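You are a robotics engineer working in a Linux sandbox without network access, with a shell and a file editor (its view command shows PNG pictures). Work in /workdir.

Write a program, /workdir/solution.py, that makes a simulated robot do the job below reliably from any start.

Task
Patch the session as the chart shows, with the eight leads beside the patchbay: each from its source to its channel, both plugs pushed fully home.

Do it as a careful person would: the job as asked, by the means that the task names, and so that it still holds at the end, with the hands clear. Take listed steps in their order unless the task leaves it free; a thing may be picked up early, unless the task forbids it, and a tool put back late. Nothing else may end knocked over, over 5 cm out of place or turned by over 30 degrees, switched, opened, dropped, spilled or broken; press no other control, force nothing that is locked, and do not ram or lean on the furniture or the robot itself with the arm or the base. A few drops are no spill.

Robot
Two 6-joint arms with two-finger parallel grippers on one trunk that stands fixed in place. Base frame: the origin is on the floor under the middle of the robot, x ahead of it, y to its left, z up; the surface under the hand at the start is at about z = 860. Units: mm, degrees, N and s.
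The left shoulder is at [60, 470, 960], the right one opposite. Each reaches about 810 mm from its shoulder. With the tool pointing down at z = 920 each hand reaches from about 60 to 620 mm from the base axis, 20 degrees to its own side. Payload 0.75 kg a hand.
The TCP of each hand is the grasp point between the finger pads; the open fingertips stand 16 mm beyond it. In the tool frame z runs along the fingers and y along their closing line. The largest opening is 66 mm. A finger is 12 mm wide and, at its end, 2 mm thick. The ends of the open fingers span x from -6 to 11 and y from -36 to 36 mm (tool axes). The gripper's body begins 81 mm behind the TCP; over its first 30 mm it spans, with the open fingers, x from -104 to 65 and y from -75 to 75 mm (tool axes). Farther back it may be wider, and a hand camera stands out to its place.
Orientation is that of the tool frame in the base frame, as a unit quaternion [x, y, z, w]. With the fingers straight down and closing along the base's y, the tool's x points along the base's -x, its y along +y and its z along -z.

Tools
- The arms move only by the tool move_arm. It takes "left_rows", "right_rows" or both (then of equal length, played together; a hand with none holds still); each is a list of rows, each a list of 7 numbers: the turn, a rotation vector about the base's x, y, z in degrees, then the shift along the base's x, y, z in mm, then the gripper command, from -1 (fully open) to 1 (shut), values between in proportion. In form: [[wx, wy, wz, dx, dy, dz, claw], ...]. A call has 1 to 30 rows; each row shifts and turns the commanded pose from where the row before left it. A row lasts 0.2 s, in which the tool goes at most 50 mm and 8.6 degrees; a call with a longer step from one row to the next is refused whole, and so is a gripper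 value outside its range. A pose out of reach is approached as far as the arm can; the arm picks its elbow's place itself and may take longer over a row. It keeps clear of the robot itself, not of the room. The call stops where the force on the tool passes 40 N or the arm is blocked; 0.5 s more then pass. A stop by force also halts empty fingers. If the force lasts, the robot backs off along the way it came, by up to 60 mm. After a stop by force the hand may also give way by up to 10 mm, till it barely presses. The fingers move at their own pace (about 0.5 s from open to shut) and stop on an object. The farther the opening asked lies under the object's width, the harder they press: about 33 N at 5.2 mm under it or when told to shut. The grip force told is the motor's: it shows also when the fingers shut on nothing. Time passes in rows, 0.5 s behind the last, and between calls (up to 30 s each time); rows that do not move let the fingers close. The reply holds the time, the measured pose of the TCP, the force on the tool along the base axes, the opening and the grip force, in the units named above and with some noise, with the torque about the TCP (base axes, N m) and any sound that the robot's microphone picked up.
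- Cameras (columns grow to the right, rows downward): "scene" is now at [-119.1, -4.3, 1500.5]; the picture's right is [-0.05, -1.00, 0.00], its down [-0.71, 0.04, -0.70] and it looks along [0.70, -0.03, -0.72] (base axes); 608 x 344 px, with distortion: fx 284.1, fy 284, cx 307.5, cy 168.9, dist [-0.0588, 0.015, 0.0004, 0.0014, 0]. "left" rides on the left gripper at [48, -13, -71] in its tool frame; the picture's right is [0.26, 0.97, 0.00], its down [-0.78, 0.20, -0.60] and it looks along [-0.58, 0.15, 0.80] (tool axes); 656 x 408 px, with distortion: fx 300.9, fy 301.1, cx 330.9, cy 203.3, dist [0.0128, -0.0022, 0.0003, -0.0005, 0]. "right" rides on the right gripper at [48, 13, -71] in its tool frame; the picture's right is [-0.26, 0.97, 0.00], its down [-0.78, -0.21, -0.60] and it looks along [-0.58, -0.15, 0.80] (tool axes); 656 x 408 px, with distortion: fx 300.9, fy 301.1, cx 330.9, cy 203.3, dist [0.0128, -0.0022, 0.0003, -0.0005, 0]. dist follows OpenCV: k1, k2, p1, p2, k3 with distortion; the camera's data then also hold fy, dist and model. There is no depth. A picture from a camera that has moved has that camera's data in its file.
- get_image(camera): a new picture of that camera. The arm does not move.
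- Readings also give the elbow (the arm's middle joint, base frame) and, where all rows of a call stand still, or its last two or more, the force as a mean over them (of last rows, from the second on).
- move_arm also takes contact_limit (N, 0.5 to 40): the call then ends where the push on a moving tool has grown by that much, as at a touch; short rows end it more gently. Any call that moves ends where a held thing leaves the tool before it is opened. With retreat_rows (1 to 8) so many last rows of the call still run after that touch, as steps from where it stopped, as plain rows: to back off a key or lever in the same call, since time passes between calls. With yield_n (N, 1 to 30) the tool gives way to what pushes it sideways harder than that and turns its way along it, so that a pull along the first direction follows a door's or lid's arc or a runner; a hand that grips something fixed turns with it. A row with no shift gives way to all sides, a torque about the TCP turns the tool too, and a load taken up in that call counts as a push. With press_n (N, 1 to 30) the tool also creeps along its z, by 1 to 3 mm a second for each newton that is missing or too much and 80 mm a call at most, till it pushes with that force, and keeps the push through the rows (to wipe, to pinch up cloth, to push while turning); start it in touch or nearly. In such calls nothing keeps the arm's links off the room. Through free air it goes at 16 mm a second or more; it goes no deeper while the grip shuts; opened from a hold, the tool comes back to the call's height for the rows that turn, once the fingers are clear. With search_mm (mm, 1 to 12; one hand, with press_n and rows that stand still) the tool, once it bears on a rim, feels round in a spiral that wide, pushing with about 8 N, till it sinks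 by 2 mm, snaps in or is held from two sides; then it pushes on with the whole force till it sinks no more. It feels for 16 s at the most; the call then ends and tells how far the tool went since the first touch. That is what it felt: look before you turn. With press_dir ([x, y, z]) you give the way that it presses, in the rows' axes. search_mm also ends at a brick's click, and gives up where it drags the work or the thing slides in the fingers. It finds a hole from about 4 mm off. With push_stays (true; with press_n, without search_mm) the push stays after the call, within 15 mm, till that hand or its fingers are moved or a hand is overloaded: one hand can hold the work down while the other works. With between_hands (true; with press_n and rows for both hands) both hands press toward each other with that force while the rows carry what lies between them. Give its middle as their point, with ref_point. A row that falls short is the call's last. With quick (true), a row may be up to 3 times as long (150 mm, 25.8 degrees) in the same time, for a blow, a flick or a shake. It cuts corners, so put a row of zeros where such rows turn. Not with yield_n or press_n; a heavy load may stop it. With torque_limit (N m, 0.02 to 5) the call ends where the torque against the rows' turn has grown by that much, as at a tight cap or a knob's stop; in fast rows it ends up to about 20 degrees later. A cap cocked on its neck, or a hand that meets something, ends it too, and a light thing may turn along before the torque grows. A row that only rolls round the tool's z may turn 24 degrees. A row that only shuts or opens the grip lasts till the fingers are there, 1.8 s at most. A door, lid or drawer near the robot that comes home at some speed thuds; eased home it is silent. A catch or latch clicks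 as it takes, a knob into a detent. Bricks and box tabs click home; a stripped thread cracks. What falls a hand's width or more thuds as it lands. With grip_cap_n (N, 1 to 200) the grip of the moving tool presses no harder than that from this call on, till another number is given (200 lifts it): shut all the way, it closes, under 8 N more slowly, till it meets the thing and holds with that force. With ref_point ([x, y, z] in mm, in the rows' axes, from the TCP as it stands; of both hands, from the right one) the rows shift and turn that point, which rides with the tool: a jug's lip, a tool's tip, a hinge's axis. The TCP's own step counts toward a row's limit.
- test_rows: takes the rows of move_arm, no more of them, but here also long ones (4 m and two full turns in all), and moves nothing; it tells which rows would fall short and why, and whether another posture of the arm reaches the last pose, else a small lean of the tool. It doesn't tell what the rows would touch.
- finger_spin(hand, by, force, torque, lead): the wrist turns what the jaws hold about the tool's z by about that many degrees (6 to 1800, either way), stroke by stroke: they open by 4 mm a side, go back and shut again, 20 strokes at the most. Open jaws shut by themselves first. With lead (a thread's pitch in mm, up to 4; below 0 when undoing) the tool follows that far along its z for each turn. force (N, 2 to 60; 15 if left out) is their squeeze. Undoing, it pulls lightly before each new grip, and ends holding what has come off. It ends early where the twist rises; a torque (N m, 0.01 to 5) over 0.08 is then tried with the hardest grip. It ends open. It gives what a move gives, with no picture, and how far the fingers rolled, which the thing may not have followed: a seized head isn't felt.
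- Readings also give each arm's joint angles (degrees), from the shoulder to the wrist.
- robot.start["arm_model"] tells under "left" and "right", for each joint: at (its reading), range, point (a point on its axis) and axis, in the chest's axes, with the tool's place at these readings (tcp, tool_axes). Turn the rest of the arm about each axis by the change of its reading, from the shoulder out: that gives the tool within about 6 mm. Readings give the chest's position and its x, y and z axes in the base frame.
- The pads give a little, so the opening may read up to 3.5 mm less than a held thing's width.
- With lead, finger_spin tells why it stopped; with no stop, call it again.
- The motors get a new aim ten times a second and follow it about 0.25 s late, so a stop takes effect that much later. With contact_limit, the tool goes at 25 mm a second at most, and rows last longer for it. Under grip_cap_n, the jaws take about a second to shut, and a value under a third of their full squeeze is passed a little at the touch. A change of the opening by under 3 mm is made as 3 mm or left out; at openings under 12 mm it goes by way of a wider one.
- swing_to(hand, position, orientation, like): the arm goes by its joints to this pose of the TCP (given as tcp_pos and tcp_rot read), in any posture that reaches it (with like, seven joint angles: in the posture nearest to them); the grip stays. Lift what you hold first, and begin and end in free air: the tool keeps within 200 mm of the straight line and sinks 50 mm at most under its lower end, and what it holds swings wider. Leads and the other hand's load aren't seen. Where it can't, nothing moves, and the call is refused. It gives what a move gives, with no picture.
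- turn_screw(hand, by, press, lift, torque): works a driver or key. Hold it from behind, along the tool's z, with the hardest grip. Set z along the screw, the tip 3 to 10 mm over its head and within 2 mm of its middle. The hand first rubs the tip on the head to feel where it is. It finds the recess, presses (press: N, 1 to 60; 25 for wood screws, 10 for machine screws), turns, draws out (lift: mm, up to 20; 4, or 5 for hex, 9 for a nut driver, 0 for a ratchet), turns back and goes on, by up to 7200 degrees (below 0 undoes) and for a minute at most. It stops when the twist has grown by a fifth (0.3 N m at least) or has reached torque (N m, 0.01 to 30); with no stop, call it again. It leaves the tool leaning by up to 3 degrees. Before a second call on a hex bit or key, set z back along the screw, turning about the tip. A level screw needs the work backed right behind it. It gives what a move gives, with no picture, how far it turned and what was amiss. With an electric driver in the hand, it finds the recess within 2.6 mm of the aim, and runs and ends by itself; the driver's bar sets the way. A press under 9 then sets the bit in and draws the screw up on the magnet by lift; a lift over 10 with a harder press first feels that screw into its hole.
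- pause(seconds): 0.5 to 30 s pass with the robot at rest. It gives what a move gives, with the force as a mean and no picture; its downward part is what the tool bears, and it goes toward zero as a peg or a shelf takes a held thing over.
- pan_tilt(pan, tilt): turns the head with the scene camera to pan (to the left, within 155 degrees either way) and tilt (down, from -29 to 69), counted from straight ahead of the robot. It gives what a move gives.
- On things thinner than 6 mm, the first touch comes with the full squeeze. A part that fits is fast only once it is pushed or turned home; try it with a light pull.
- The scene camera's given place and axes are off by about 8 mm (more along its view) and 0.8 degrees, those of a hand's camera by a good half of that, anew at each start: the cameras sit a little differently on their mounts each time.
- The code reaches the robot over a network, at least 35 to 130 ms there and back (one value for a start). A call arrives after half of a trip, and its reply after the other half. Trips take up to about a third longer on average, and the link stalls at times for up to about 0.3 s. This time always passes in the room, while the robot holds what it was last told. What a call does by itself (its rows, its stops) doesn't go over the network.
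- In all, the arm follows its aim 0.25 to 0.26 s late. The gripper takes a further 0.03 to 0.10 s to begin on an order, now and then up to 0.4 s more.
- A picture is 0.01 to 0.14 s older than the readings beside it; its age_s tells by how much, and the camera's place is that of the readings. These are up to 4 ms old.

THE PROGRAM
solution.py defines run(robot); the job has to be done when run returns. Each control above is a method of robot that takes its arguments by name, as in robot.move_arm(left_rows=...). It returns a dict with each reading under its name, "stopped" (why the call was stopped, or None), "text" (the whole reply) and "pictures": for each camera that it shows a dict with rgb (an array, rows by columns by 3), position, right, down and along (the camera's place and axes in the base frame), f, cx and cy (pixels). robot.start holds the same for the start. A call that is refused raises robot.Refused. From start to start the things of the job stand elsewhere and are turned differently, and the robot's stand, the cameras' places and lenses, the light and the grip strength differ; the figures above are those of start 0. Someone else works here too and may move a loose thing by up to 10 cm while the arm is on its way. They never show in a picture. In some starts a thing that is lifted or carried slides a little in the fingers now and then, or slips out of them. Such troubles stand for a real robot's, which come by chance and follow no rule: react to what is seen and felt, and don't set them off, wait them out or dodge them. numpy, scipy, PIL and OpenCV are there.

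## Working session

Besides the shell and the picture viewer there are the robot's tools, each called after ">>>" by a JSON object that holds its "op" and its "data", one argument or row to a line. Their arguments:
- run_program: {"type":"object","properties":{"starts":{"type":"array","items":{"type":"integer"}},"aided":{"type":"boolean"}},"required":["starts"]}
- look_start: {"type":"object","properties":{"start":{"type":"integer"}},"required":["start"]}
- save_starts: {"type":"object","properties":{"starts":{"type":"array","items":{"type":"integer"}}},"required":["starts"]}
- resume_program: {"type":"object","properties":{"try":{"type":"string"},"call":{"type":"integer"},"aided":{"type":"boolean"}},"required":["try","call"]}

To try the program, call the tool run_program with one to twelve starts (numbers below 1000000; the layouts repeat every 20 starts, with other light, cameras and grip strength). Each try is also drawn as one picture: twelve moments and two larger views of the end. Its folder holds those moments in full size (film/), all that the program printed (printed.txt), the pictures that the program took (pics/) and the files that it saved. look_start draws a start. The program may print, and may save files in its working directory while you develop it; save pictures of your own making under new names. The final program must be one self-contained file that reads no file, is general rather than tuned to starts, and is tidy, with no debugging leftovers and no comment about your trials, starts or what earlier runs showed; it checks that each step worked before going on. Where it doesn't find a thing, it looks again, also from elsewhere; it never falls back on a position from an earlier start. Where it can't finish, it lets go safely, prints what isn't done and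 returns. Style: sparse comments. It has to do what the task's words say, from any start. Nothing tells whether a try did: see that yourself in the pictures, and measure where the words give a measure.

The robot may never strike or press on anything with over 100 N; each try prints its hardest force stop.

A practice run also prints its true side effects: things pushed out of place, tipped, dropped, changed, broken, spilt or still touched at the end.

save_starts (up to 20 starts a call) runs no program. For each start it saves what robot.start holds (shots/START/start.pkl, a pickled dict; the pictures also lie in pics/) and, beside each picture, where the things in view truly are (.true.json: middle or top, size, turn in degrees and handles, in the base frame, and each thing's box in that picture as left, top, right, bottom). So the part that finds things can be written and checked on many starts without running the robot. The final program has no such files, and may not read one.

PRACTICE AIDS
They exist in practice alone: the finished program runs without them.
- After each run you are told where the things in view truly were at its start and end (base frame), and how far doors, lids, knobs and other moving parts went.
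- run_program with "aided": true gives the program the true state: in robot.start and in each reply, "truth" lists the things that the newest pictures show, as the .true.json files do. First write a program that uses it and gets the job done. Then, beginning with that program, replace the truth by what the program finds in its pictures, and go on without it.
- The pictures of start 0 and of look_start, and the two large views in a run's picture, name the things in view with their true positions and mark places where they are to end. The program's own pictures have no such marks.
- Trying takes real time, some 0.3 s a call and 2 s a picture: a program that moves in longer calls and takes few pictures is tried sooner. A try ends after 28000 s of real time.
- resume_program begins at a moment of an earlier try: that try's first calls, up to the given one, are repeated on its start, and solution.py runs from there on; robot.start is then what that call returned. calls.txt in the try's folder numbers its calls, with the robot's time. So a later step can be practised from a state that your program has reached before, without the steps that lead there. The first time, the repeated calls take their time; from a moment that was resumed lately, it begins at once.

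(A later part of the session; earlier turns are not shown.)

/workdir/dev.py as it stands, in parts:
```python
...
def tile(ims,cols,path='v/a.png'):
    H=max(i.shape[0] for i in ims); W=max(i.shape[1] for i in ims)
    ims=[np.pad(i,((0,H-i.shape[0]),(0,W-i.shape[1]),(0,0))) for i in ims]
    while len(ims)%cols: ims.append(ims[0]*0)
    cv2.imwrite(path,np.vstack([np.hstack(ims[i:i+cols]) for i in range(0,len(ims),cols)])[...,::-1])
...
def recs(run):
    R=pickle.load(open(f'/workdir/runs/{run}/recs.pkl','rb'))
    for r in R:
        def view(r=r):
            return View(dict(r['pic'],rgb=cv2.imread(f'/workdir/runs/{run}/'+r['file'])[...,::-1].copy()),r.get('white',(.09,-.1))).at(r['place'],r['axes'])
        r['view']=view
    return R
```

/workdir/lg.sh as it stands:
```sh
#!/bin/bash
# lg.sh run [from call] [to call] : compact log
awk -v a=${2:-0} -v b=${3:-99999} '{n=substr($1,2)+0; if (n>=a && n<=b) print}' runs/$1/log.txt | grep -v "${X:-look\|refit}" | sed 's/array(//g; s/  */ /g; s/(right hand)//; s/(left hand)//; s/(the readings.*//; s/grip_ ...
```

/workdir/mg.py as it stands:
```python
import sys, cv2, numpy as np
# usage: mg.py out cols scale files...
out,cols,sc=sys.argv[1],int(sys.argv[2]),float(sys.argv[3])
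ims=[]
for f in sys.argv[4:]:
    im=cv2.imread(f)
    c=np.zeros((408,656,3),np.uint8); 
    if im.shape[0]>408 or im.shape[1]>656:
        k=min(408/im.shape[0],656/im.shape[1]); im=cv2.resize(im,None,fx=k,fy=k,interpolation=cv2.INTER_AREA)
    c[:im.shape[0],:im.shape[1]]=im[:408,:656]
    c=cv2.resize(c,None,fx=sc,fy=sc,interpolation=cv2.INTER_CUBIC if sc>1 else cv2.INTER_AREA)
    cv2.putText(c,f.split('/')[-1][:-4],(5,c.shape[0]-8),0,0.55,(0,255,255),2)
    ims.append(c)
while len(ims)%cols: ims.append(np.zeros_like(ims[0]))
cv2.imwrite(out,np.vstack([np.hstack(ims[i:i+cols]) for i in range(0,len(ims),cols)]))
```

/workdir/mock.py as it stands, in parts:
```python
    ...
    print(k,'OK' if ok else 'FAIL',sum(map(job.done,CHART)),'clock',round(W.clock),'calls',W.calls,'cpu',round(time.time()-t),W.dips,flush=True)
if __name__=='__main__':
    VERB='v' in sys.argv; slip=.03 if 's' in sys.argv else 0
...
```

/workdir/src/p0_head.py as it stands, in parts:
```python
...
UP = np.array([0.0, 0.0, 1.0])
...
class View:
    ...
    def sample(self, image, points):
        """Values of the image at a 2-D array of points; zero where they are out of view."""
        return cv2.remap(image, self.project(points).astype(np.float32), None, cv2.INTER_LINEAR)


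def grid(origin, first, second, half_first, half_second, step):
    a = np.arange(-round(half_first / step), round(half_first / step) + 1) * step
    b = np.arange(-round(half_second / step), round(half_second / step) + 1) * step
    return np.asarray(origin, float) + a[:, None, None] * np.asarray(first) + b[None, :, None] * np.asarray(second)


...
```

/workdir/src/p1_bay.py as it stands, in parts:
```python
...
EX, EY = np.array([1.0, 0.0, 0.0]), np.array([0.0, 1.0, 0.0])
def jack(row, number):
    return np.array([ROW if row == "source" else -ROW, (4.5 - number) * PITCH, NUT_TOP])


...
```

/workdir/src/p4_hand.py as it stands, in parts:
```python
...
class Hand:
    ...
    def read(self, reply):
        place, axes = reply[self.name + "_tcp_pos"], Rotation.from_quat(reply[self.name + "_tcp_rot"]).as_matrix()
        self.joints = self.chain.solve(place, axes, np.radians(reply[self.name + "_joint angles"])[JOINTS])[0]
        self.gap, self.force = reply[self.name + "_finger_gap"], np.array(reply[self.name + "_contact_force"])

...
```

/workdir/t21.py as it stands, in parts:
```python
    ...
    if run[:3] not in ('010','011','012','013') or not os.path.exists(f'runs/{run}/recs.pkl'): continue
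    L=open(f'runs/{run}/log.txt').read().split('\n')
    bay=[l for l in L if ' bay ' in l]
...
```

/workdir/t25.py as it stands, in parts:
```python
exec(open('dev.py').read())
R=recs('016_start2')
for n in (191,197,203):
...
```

```bash
cd /workdir && X="look\|refit\|tight" W=150 ./lg.sh 016_start5 665 760
```

```text
[665 813] held [ 4. -0.3 11.3] angle 80.13 side -0.92 q 0.58 tip [ -14.4 -316.2 26.7] [([15, -260, -40], 90)]
[665 813] == point white {s1: re0, c3: re0, c7: or0, s5: or0, s3: ye0, c5: ye0, s7: pu0, c8: pu0, c1: bl0, s2: bl0}
[665 813] route [((S, 6), (S, 6)), ((C, 4), (C, 4))]
[665 813] pivot 3.42 10.71 20 [ -0.8 -168.2 -23. ] 20.0
[666 817] mv r 16 [ 383. -339.4 916.4] F [ 0.5 -1.3 2.7] gap 11.7 33.0 
[667 819] mv r 9 {cap: 10} [ 386.5 -305.1 942.1] F [7.6 2.8 0.9] gap 12.7 9.9 
[668 821] mv r 5 {cap: 200} [ 386.5 -314.2 986.6] F [ 0.9 1.6 -5.9] gap 11.7 33.0 
[669 821] held [ 3.1 -0.1 10.4] angle 29.58 side -0.46 q 0.56 tip [ 1.7 -181.8 23.6] [([-5, -199, -39], 82)]
[669 821] route [((S, 6), (S, 6)), ((C, 4), (C, 4))]
[670 826] mv r 20 [ 415.3 -166. 992.9] F [0.1 0.1 4.3] gap 11.7 33.1 
[671 826] held [3.8 0.1 9.1] angle 28.65 side -0.39 q 0.49 tip [ 28.3 -60.3 25.7] []
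[672 827] mv r 2 [ 416.2 -163.5 976.1] F [ 1.5 -0.8 4.3] gap 11.7 33.3 
[673 827] T (S, 6) tip [ 0.1 -0.6 7.5] lean [ 0.3 -0.5] None
[674 828] mv r 1 [ 415.9 -162.7 971.4] F [-2.7 -1.7 1.6] gap 11.7 33.4 
[675 828] T (S, 6) tip [0.5 0.2 3.4] lean [ 0.2 -0.3] None
[676 829] mv r 2 [ 415.2 -163.3 959.7] F [0.7 0.8 4.1] gap 11.7 33.4 
[677 829] T (S, 6) tip [-0.8 -0.3 -8.9] lean [ 0.1 -0.3] ([415.0, -306.0, 876.0], 67)
[678 830] mv r 2 [ 415.3 -163.5 951. ] F [ 1.1 0.2 12.9] gap 11.7 33.1 
[678 830] T (S, 6) tip [ -0.6 0.1 -17.5] lean [ 0.2 -0.4] ([415.0, -306.0, 876.0], 67)
[679 831] mv r 1 [ 415.3 -163.5 951.1] F [4.2 3.6 6.8] gap 11.7 32.4 
[680 833] mv r 1 [ 413.5 -161.2 951. ] F [-0.9 0.1 -0.5] gap 23.5 0.1 
[681 834] mv r 2 [ 399.7 -168. 979.3] F [ 0.6 0.2 -6.7] gap 23.7 0.1 
[682 837] mv r 7 {contact_limit: 7} [ 372. -176.3 1033.8] F [ 1.2 -0.2 -4.8] gap 23.7 0.0 
[683 837] standing white (S, 6) [-0.2 0.1 11.4] [ 0.1 -0.5] q 0.43 None
[683 837] == point white {s1: re0, c3: re0, c7: or0, s5: or0, s3: ye0, c5: ye0, s7: pu0, c8: pu0, c1: bl0, s2: bl0, s6: wh11}
[684 840] mv r 10 [ 418.3 -356.9 1020.5] F [-10.2 -2.9 -4. ] gap 65.8 0.0 
[685 840] plugs white [([ 56., -199., -41.]), -112, -6, 0.52)]
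[685 840] grasp 8.92 13.33 30 [108. 24.2]
[686 844] mv r 9 [ 423.9 -340.8 926.9] F [ 0.9 -1.6 4.6] gap 65.8 0.0 
[687 844] plugs white [([ 56., -198., -40.]), -112, -7, 0.57)]
[687 844] grasp 9.01 13.58 30 [108. 25.4]
[688 848] mv r 7 [ 442.3 -312.5 889.7] F [ 1.4 -0.9 4.1] gap 29.9 0.0 
[689 849] mv r 1 [ 444.2 -307.9 880.3] F [-10.6 -7. 8.3] gap 30.1 1.2 
[690 850] mv r 1 [ 444. -306.3 880.5] F [-12.2 -6.3 8.2] gap 12.2 32.6 
[690 850] picked at [ 5. -0.2 10. ]
[691 851] mv r 3 [ 429.8 -311.8 931.7] F [ 5.4 7.8 -21. ] gap 12.0 32.3 
[692 851] held [ 4.6 0. 13.1] angle 144.62 side 0.11 q 0.22 tip [ 28.2 -244.6 33.6] [([36, -202, 17], 116)]
[693 853] mv r 4 [ 438.3 -317.9 959. ] F [-9.6 0.5 -1.6] gap 11.7 32.9 
[694 853] held [-6. -0.1 6.7] angle 145.09 side 0.97 q 0.14 tip [ 53.4 -247. 69. ] []
[695 856] mv r 7 [ 437.8 -317.9 971.2] F [10. 1.8 -0.2] gap 11.7 32.8 
[696 856] held [ 3. -0.1 6.2] angle 127.94 side 0.65 q 0.18 tip [ 42.2 -236.5 65.1] [([65, -195, 57], 121)]
[697 858] mv r 4 [ 438.2 -317.2 983.1] F [-9.2 0. -2.5] gap 11.7 32.7 
[698 859] mv r 2 [ 438.8 -317.5 1021.7] F [ 1.4 0.4 -5.5] gap 11.7 33.2 
[699 862] mv r 10 [ 345.4 -344.4 892.9] F [-3.4 -1. 21.5] gap 11.7 33.4 
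[700 864] mv r 1 {cap: 200} [ 344.9 -344.6 895.4] F [-0.6 -0.9 1.4] gap 23.7 0.1 
[701 865] mv r 3 [ 349.4 -339.2 967.6] F [ 1.2 0.3 -5.1] gap 23.7 0.0 
[701 865] TROUBLE the plug cant be seen in the fingers
[702 866] mv r 2 [ 352.4 -335.3 998.4] F [ 0.9 -0.3 -5.3] gap 23.7 0.1 
[703 866] bay [ 398.3 -122.3 910. ] -4.0 0.68 0.41
[704 868] mv l 6 [ 254.5 415.2 1112.2] F [ 6. -2.1 4.4] gap 65.5 0.0 
[705 869] mv r 2 [ 354.3 -330.3 1057.4] F [-0.1 -0.2 -4.9] gap 23.7 0.1 
[706 871] mv r 9 [ 267.6 -429.9 1117.3] F [5.7 1.8 4.7] gap 65.8 0.0 
[707 871] bay [ 398.3 -122.4 910. ] -4.0 0.68
[709 874] mv l 7 [ 384.6 184.1 1046.2] F [-10.6 8.7 -5.8] gap 65.5 0.0 
[710 874] mount [4.4 2.5 5.1]
[711 877] mv l 14 [ 390.4 40.1 1043.1] F [-11.9 17.7 -8.6] gap 65.5 0.1 
[713 885] mv l 15 [ 372.7 176.9 1016.2] F [ 8.4 -10.1 3.3] gap 65.5 0.1 
[715 890] mv l 4 [ 433. 326.6 1018. ] F [-13. 4.9 -5.4] gap 65.5 0.1 
[718 892] mv r 3 [ 344. -420.7 1046.9] F [-8. -0.5 -3.8] gap 65.8 0.0 
[719 892] mount [ 3. -2.3 3.2]
[720 896] mv r 14 [ 360.7 -284.5 1043. ] F [-6.9 -5.3 -3. ] gap 65.8 0.1 
[722 906] mv r 15 [ 385.2 -382.7 1019. ] F [1.5 0.3 3.2] gap 65.8 0.1 
[723 906] plugs green [([ 55., -344., -43.]), -176, 0, 0.56)]
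[723 906] plugs white [([ -29., -227., -43.]), -143, 0, 0.44)]
[724 911] mv r 4 [ 376.6 -535.1 1018.8] F [-8.2 2.2 -3.4] gap 65.8 0.1 
[725 911] plugs green [([ 56., -383., -43.]), -175, 0, 0.57)]
[725 911] plugs pink [([ 134., -486., -43.]), -158, 0, 0.47), ([ 121., -453., -43.]), -158, 0, 0.46)]
[725 911] == point white {s1: re0, c3: re0, c7: or0, s5: or0, s3: ye0, c5: ye0, s7: pu0, c8: pu0, c1: bl0, s2: bl0, s6: wh11}
[726 917] mv r 9 [ 341.4 -320.7 1019.5] F [-8.4 -5.1 -4.2] gap 65.8 0.1 
[727 917] plugs white [([ -22., -227., -43.]), -143, 0, 0.61)]
[727 917] grasp 6.88 14.74 30 [81. 9.]
[728 921] mv r 6 [ 332.8 -336.2 936.9] F [1. 0.7 3. ] gap 65.8 0.1 
[729 921] plugs white [([ -23., -227., -43.]), -143, 0, 0.6)]
[729 921] grasp 6.88 14.22 30 [81. 9.]
[730 924] mv r 6 [ 341.2 -328.6 889.7] F [0.1 1.4 4.2] gap 29.9 0.1 
[731 925] mv r 1 [ 340.8 -330. 877.3] F [0.1 1.4 3.6] gap 29.9 0.0 
[732 926] mv r 1 [ 341.3 -330.5 877. ] F [0.3 1.1 5.4] gap 12.0 33.3 
[732 926] picked at [5. 0.7 9.1]
[733 928] mv r 4 [ 347.7 -325.9 949.6] F [ 0.5 0.1 -5.6] gap 12.0 32.9 
[734 928] held [ 3.8 -0.2 12.1] angle 79.29 side -0.84 q 0.62 tip [ -54.5 -254. 25.9] []
[734 928] == point white {s1: re0, c3: re0, c7: or0, s5: or0, s3: ye0, c5: ye0, s7: pu0, c8: pu0, c1: bl0, s2: bl0, s6: wh11}
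[734 928] route [((S, 6), (S, 6)), ((C, 4), (C, 4))]
[734 928] pivot 2.95 6.85 30 [ -56.9 -169.1 -23.5] 20.0
[735 932] mv r 18 [ 320. -334.2 923.6] F [ 1.6 -0.7 2.7] gap 12.0 33.3 
[736 935] mv r 9 {cap: 10} [ 316.4 -304.9 944.3] F [5.9 3. 2.2] gap 12.9 9.5 
[737 936] mv r 5 {cap: 200} [ 319.8 -310.7 989.7] F [-0.3 1.8 -4.7] gap 12.0 33.2 
[738 936] held [ 3.1 -0.1 11. ] angle 31.43 side -1.54 q 0.61 tip [ -51.9 -178.1 26.3] []
[738 936] route [((S, 6), (S, 6)), ((C, 4), (C, 4))]
[739 941] mv r 17 [346.9 -93.9 990.2] F [0.9 0.3 5. ] gap 12.0 32.7 
[740 941] held [ 3.5 0. 10.4] angle 31.23 side -1.24 q 0.53 tip [-30. 15.1 21.2] []
[741 942] mv r 2 [345.3 -90.5 977.5] F [0.9 0.4 4.5] gap 12.0 32.9 
[742 942] T (C, 4) tip [-0.7 -1.7 8.5] lean [ 0.5 -1.2] None
[743 943] mv r 1 [345.5 -89.7 972.4] F [1.5 0.5 4.7] gap 12.0 32.9 
[744 943] T (C, 4) tip [-0.3 -0.8 3.3] lean [ 0.6 -1.2] None
[745 944] mv r 2 [345.8 -89.5 960.8] F [-0.5 0.4 4.5] gap 12.0 33.7 
[746 944] T (C, 4) tip [-0.5 -0.2 -8.2] lean [ 0.3 -0.8] None
[747 946] mv r 2 [345.6 -89.6 951.3] F [-0.8 -3.7 10.1] gap 12.0 32.9 
[747 946] T (C, 4) tip [ -0.8 -0.1 -17.8] lean [ 0.4 -1.1] None
[748 946] mv r 1 [345.6 -89.6 951.1] F [ 0.3 -1.2 3.2] gap 12.0 33.4 
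[749 947] mv r 1 [344.7 -89.1 950.6] F [1.4 1.1 4. ] gap 23.7 0.1 
[750 948] mv r 2 [329.4 -94.6 980. ] F [ 1.8 0.4 -5.8] gap 23.9 0.1 
[751 951] mv r 7 {contact_limit: 7} [ 300.5 -107.2 1033.3] F [ 1.2 0. -5.5] gap 23.9 0.0 
[752 951] standing white (C, 4) [ 0.1 0.3 11.5] [-0.5 -1. ] q 0.43 None
[752 951] == point white {s1: re0, c3: re0, c7: or0, s5: or0, s3: ye0, c5: ye0, s7: pu0, c8: pu0, c1: bl0, s2: bl0, s6: wh11, c4: wh12}
[753 955] mv r 12 [ 344. -110.6 999. ] F [ 0. -0.4 4.6] gap 27.8 0.0 
[754 955] standing white (C, 4) [-0.3 0.6 10.9] [ 0.4 -1.4] q 0.34 None
[755 956] mv r 3 [350. -94. 988.1] F [-1.5 -2.9 3.4] gap 27.8 0.1 
[756 957] mv r 1 [352. -88.3 979.9] F [-6.3 -7. -1.1] gap 27.8 0.0 
[757 958] mv r 1 [352. -86.7 979.6] F [-7.5 -9.3 0.8] gap 6.4 33.0 
[757 958] closed at [0.5 0.4 4.1] gap 6.4
[758 959] mv r 2 [352.7 -85.4 977.2] F [ 0. 0.3 28.5] gap 6.7 32.6 
[759 959] pushed [ 0.4 1.6 12.1] 12 [0. 0. 0.] False
[760 960] mv r 2 [352.7 -85.5 977.1] F [-1.4 -1.2 24.5] gap 6.4 33.0 
```

```bash
cd /workdir && ls runs/016_start5 | grep -v ck_; ls runs/016_start5/film; python3 mg.py v/a.png 3 0.9 runs/016_start5/im/0664_r.png runs/016_start5/im/0683_r.png runs/016_start5/im/0685_r.png runs/016_start5/im/0687_r.png runs/016_start5/im/0692_r.png runs/016_start5/im/0703_s.png 2>&1 | tail -1; ls runs/016_start5/im | sed -n '1,400p' | awk -F_ '$1>650 && $1<690' | tr '\n' ' '
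```

```text
calls.pkl
calls.txt
film
film.png
im
log.txt
pics
printed.txt
recs.pkl
solution.py
start.pkl
00_0s.png
01_52s.png
02_139s.png
03_213s.png
04_330s.png
05_547s.png
06_648s.png
07_803s.png
08_921s.png
09_1084s.png
10_1220s.png
11_1250s.png
AttributeError: 'NoneType' object has no attribute 'shape'
0652_r.png 0657_r.png 0658_s.png 0660_r.png 0665_r.png 0669_r.png 0671_r.png 0673_r.png 0675_r.png 0677_r.png 0683_r.png 0685_r.png 0687_r.png 
```

```bash
cd /workdir && I=runs/016_start5/im; python3 mg.py v/a.png 3 0.9 $I/0652_r.png $I/0657_r.png $I/0660_r.png $I/0665_r.png $I/0669_r.png $I/0671_r.png $I/0685_r.png $I/0687_r.png $I/0692_r.png
```

```text
(no output)
```

View /workdir/v/a.png

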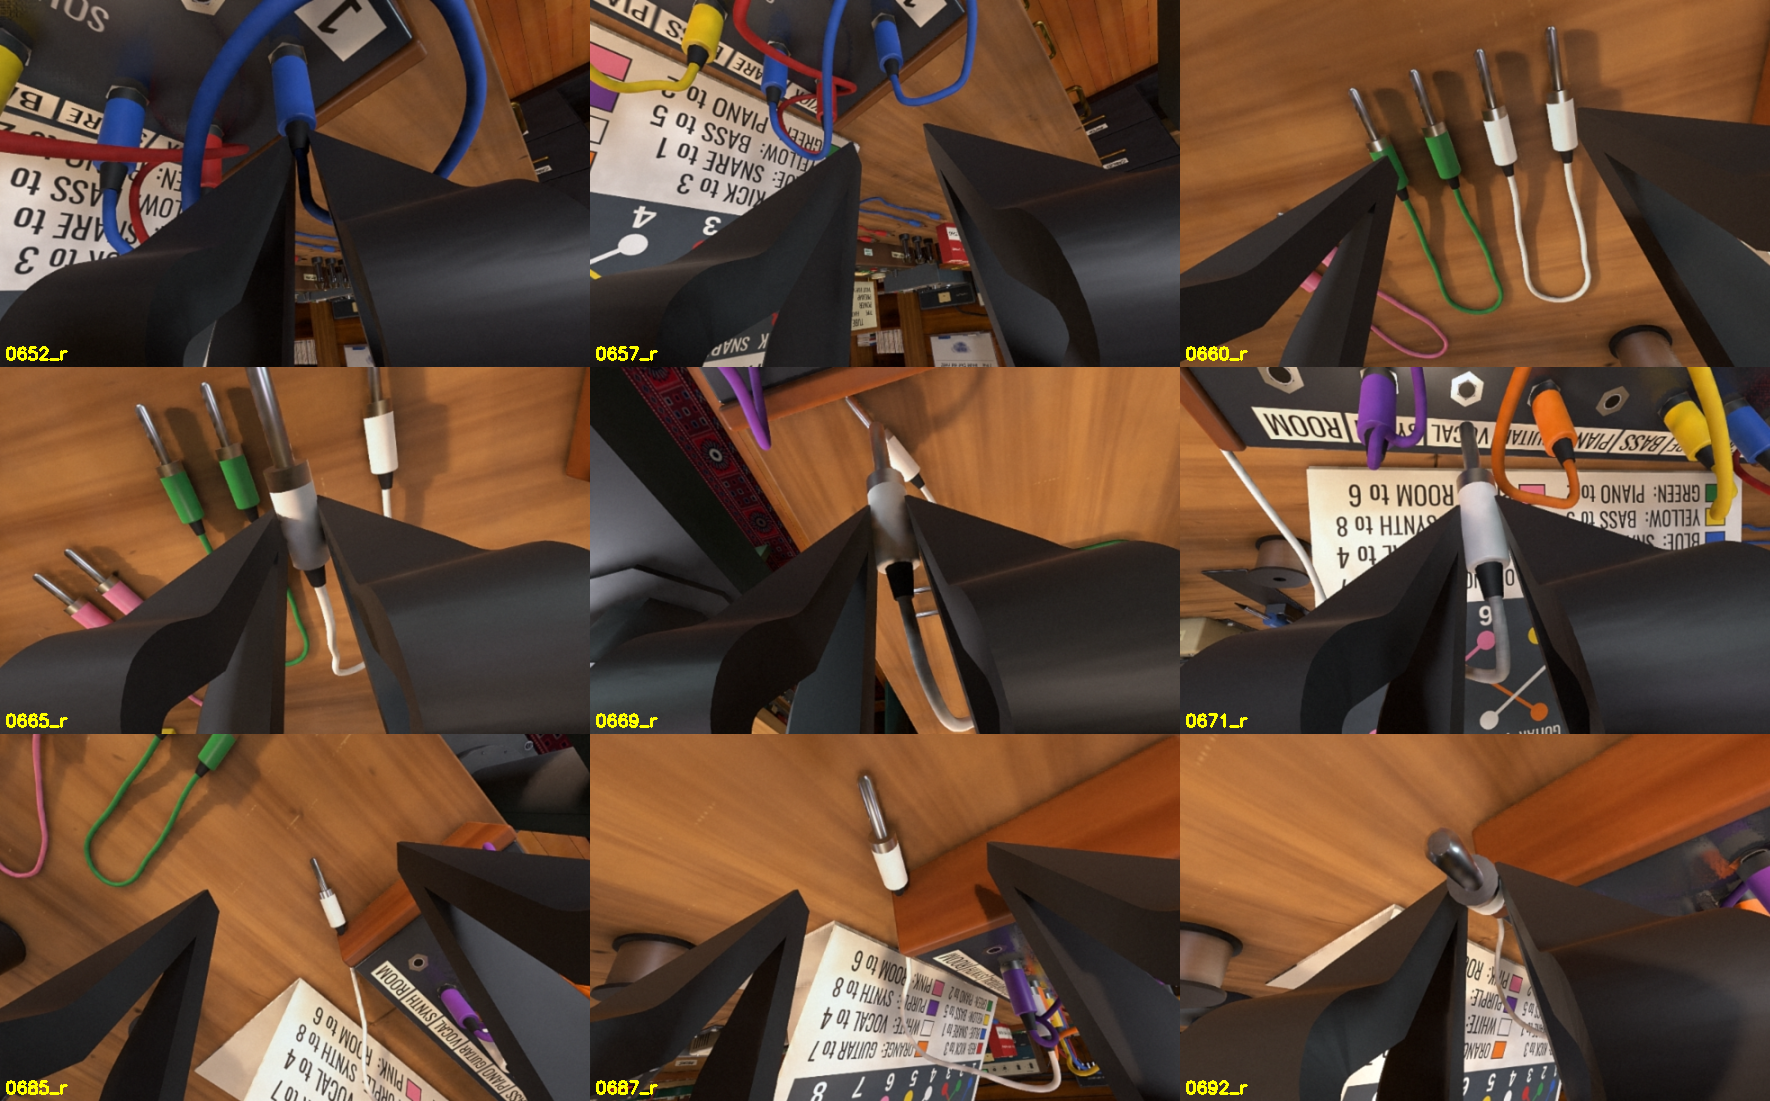

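View /workdir/runs/016_start5/film.png

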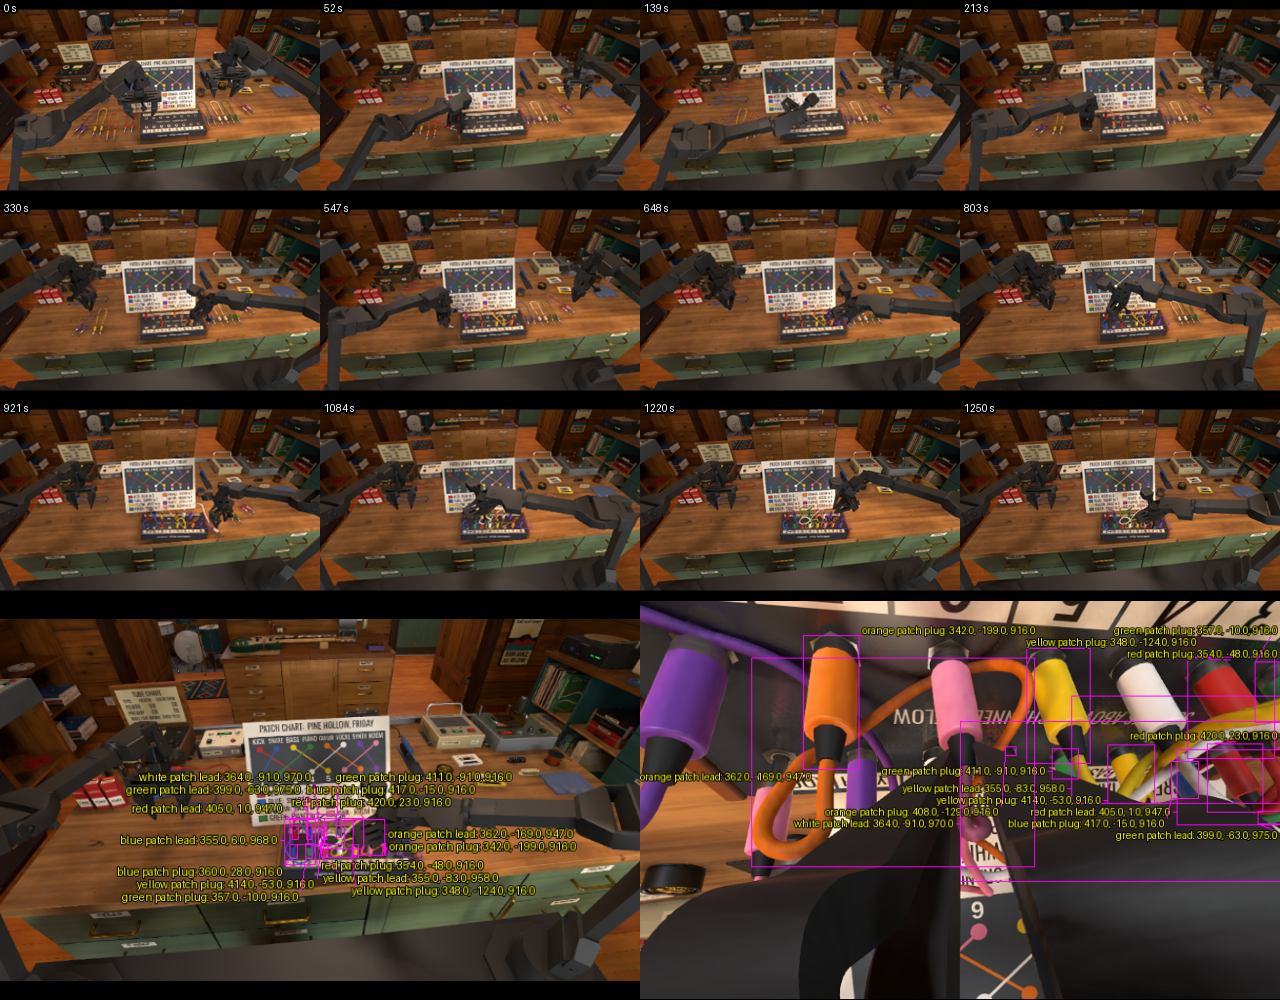

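```bash
cd /workdir && for r in 016_start5 016_start10 016_start13 015_start11 015_start2 015_start5 015_start10; do echo -n "$r: "; grep "snap" runs/$r/log.txt | grep " mv " | sed 's/.*F \[//; s/\].*//' | awk '{printf "%s ", $3}'; echo; done; X="look\|refit\|tight" W=130 ./lg.sh 014_start0 153 168;  X="look\|refit\|tight" W=130 ./lg.sh 014_start7 43 48; X="look\|refit\|tight" W=130 ./lg.sh 014_start7 229 236; X="look\|refit\|tight" W=130 ./lg.sh 014_start7 283 290
```

```text
016_start5: 15.5 24. 15.1 22.3 33.9 16.6 33.3 26.9 19.9 17.2 28.7 15.9 17.2 
016_start10: 13.3 16.1 16.9 29.5 14.4 13.9 3.4 18.6 17.6 20. 15.6 17.3 22.7 19.6 
016_start13: 30.7 18.8 18.4 23.7 26.9 14.4 
015_start11: 20.2 
015_start2: 17. 
015_start5: 21.6 26.3 
015_start10: 17.8 
[153 191] mv l 2 [309.1 177.7 960.7] F [ 0.9 -1.3 8.3] gap 11.9 33.5 
[154 191] T (C, 1) tip [ 0.3 -0.1 -18.2] lean [-0.7 -0.3] ([314.0, 171.0, 930.0], 2)
[155 192] mv l 2 [309.3 177.3 955.2] F [ 0.3 0.4 24. ] gap 11.9 32.7 
[156 192] T (C, 1) tip [ 0.9 -1. -23.6] lean [-0.4 -0.4] ([314.0, 170.0, 925.0], 1)
[157 194] mv l 2 [309.7 178. 950.1] F [ 1. -1.1 26. ] gap 11.9 32.9 
[158 194] T (C, 1) tip [ 0.9 -1.2 -29.1] lean [-0.2 -0.7] ([314.0, 171.0, 919.0], 1)
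[159 195] mv l 2 [309.8 178.4 948.1] F [ 2.6 -2.6 27.6] gap 11.9 32.9 
[160 195] T (C, 1) tip [ 0.9 -0.6 -31.2] lean [-0.5 -0.4] ([314.0, 171.0, 918.0], 1)
[161 196] mv l 2 [309.6 178.2 946.2] F [ 3.6 -4.3 31.3] gap 11.9 33.0 snap 
[162 196] T (C, 1) tip [ 0.4 -0.6 -32.9] lean [-0.7 -0.3] ([314.0, 171.0, 916.0], 1)
[163 197] mv l 2 [309.2 178.1 946. ] F [ 9.1 -7.7 -6.8] gap 11.9 32.5 
[164 198] mv l 1 [309.1 178. 947.7] F [ 6.5 -6.9 -0.8] gap 23.8 0.1 
[165 199] mv l 3 [292.1 198.5 990.7] F [-0.8 -1.5 -5.7] gap 23.8 0.0 
[166 199] standing blue (C, 1) [ 0.6 -0.3 -1. ] [-1.9 1.2] q 0.39 ([314.0, 170.0, 916.0], 1)
[166 199] == point blue {(C, 6): blue, (C, 1): blue} {(C, 1)}
[167 202] mv l 9 [302. 2.4 986.8] F [ 0.2 -1.5 3.2] gap 29.9 0.1 
[168 202] standing blue (C, 6) [-0.7 -1.4 39.5] [0.4 1.6] q 0.0 ([312.0, 56.0, 929.0], 0)
[168 202] TROUBLE a plug has left its jack
[43 68] T (S, 1) tip [ 1.1 -1.2 -17.9] lean [-0.2 -0.1] ([340.0, -17.0, 930.0], 2)
[44 69] mv l 2 [338.8 -5.7 951.4] F [ 5. -10.7 17.8] gap 11.8 33.0 
[45 69] T (S, 1) tip [ 1.4 -1.6 -29. ] lean [-0.4 -0.1] ([341.0, -18.0, 920.0], 1)
[46 70] mv l 2 [338.8 -5.6 944.7] F [ 5.9 -11.2 26.2] gap 11.6 32.9 snap 
[47 70] T (S, 1) tip [ 1.5 -1.8 -33.3] lean [-0.3 -0.3] ([341.0, -18.0, 916.0], 1)
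[48 72] mv l 2 [338.7 -5.4 945.1] F [ 6.5 -13. -3.5] gap 11.6 32.9 
[229 316] T (S, 5) tip [-0.3 -0.3 -9.2] lean [ 0.3 -0.2] ([337.0, -171.0, 938.0], 2)
[230 317] mv r 2 [ 330.9 -164.1 958.1] F [ 3.3 1.2 14. ] gap 11.8 33.1 
[231 317] T (S, 5) tip [ -0.1 0. -16.4] lean [ 0.2 -0.2] ([337.0, -170.0, 931.0], 2)
[232 318] mv r 2 [ 330.8 -163.3 949. ] F [ 6.8 4.4 19.2] gap 11.8 32.8 
[233 318] T (S, 5) tip [ 0.7 0.2 -25.4] lean [ 0.5 -0.2] ([337.0, -170.0, 922.0], 1)
[234 320] mv r 2 [ 331.3 -163.1 942.5] F [ 3.5 5.5 29.8] gap 11.8 33.4 snap 
[235 320] T (S, 5) tip [ 0.7 0.4 -32.2] lean [ 0.1 -0.2] ([338.0, -170.0, 916.0], 1)
[236 321] mv r 1 [ 331.3 -164. 942.8] F [ 9.6 8.6 -2.5] gap 11.8 33.3 
[283 375] T (S, 3) tip [ 0.3 -0.4 -6.3] lean [ 0.4 -0. ] ([338.0, -93.0, 941.0], 3)
[284 377] mv l 3 [338.2 -86.8 958.6] F [ 1.3 -4.9 10.3] gap 11.8 32.8 
[285 377] T (S, 3) tip [ 0.7 -1.3 -15.3] lean [ 0.4 -0.4] ([339.0, -93.0, 932.0], 2)
[286 378] mv l 2 [338.7 -87.6 952. ] F [ 3.9 -7.1 21.4] gap 11.8 33.2 
[287 378] T (S, 3) tip [ 1.7 -2.1 -21.8] lean [ 0.5 -0.4] ([339.0, -94.0, 926.0], 1)
[288 380] mv l 2 [339.1 -87.8 941.6] F [ 9.7 -17.6 24.8] gap 11.8 33.2 snap 
[289 380] T (S, 3) tip [ 3.2 -2.3 -32.9] lean [ 0.2 -0.2] ([339.0, -94.0, 916.0], 1)
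[290 381] mv l 2 [339.1 -87.3 941.9] F [ 12.4 -21.2 -0.3] gap 11.8 33.2 
```

```bash
cd /workdir && cat > t26.py <<'E'
exec(open('dev.py').read())
import re
def insertions(run):
    L=open(f'runs/{run}/log.txt').read().split('\n'); R={int(r['file'][3:7]):r for r in recs(run) if r['kind']=='look'}
    out=[]; lastheld=None; col=None
    for l in L:
        m=re.match(r'\[(\d+) \d+\] +held',l)
        if m: lastheld=int(m[1])
        m=re.match(r"\[(\d+) \d+\] T \('(\w+)', (\d)\)",l)
        if m and lastheld and int(m[1])-lastheld==2:
            out.append((run,lastheld,(m[2],int(m[3])),R[lastheld],R[int(m[1])])); lastheld=None
    H={int(r['file'][3:7]):r for r in recs(run) if r['kind']=='held'}
    return [o+(H[o[1]],) for o in out]
ALL=[i for run in ('016_start5','016_start10','016_start13','016_start2') for i in insertions(run)]
if __name__=='__main__':
    print(len(ALL)); ims=[]
    for run,n,key,a,b,h in ALL:
        v=a['view'](); G=grid(jack(*key)+UP*2,-EX,-EY,28,28,1/3)
        im=(255*(v.sample(v.rgb,G)/255.)**.7).astype(np.uint8); c=im.shape[0]//2
        cv2.circle(im,(c,c),27,(0,255,255),1); cv2.putText(im,f'{run[9:]}:{n}',(2,12),0,.45,(255,255,0),1); ims.append(im)
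    tile(ims,11)
E
python3 t26.py
```

```text
51
```

View /workdir/v/a.png

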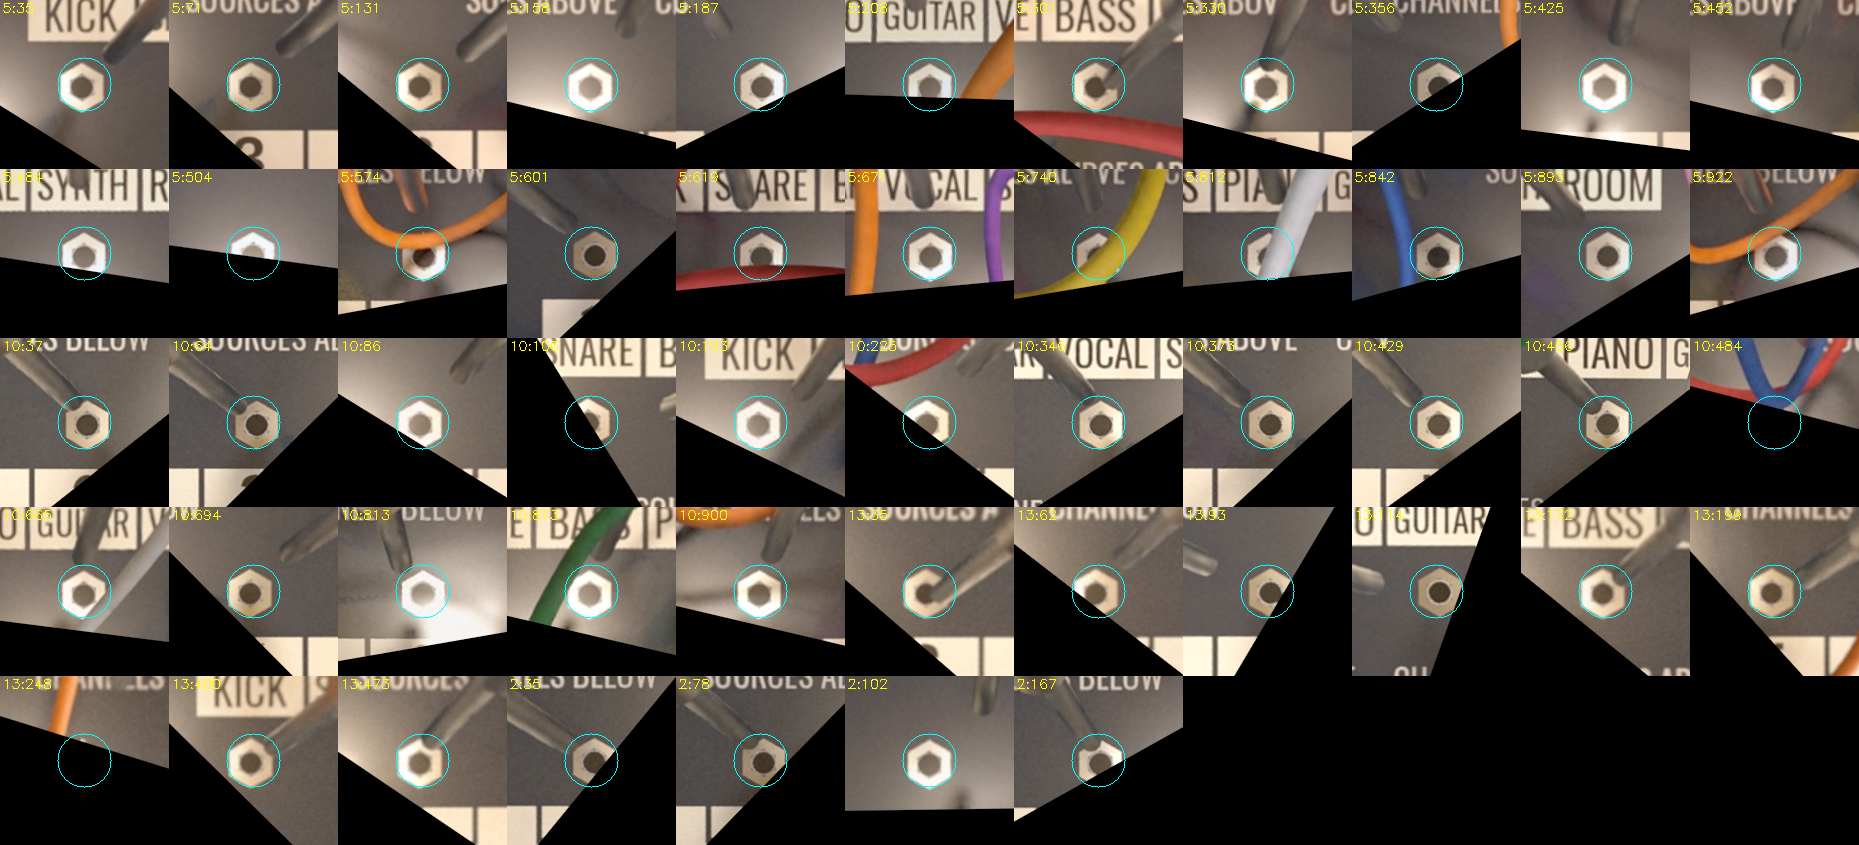

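```bash
cd /workdir && sed -i "s/v=a\['view'\]()/v=b['view']()/" t26.py && python3 t26.py
```

```text
51
```

View /workdir/v/a.png

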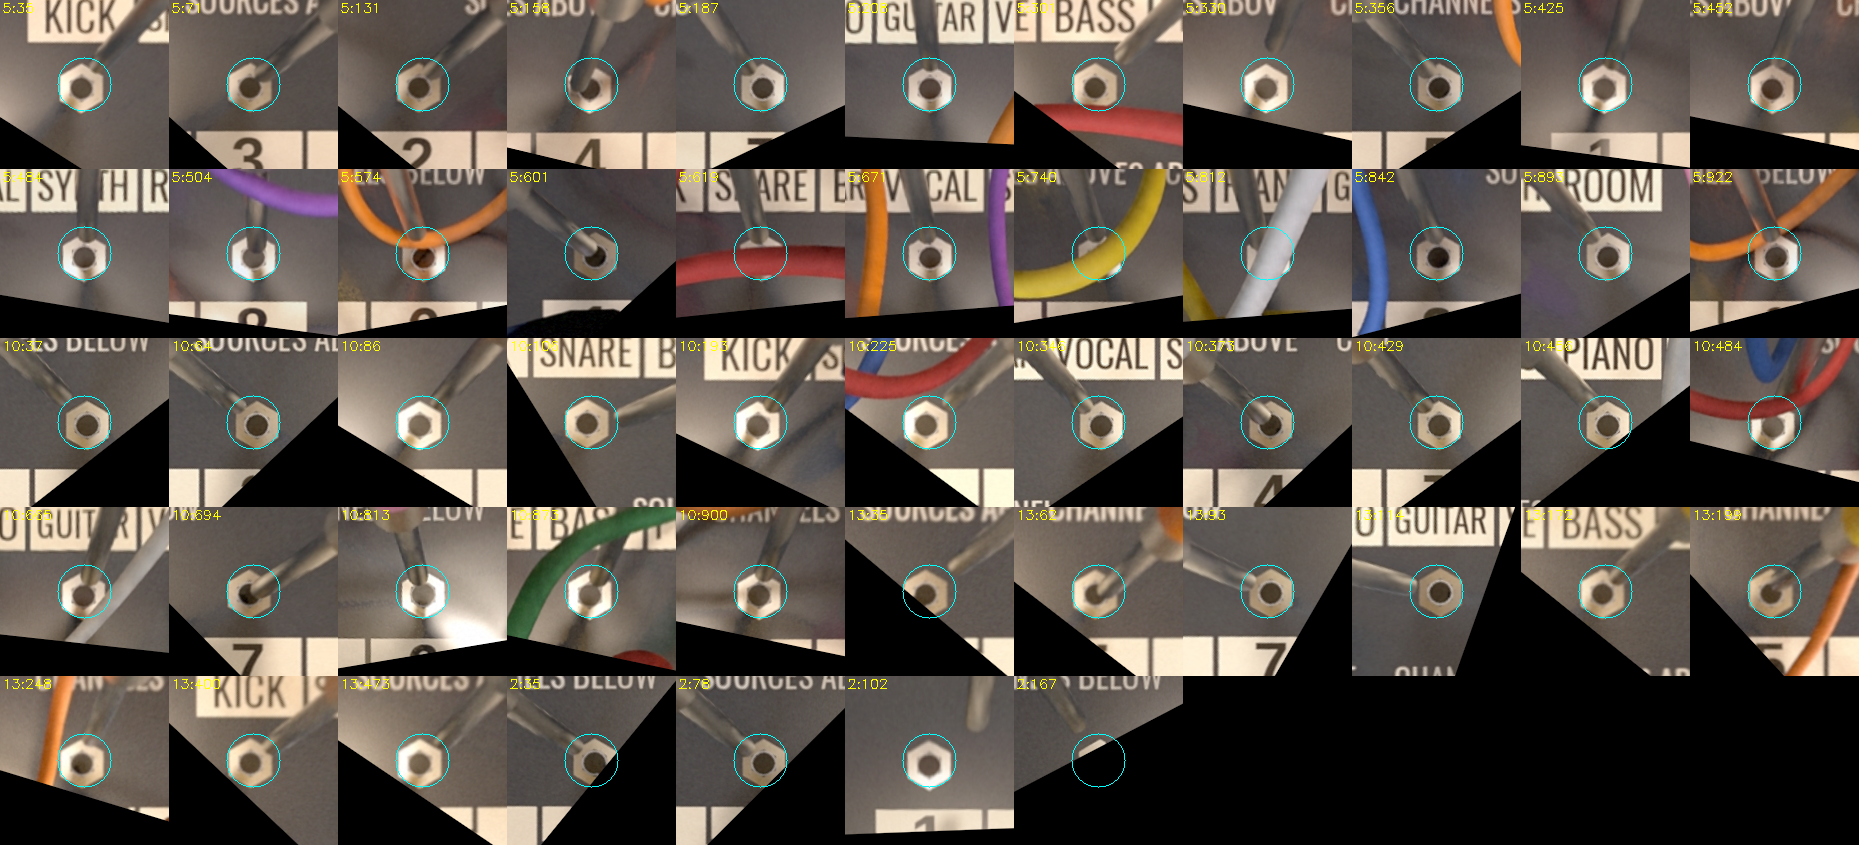

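```bash
cd /workdir && I=runs/016_start13/im; ls $I | awk -F_ '$1>195 && $1<266' | tr '\n' ' '; python3 mg.py v/a.png 4 0.72 $(ls $I/* | awk -F/ '{n=substr($4,1,4)+0; if (n>=199 && n<=216 || n>=248 && n<=256) print}' | head -12)
```

```text
0197_l.png 0199_l.png 0201_l.png 0203_l.png 0205_l.png 0211_l.png 0213_l.png 0220_l.png 0222_l.png 0224_l.png 0226_l.png 0228_l.png 0230_l.png 0232_l.png 0237_l.png 0239_l.png 0246_s.png 0248_l.png 0250_l.png 0252_l.png 0254_l.png 0263_l.png 0265_l.png 
```

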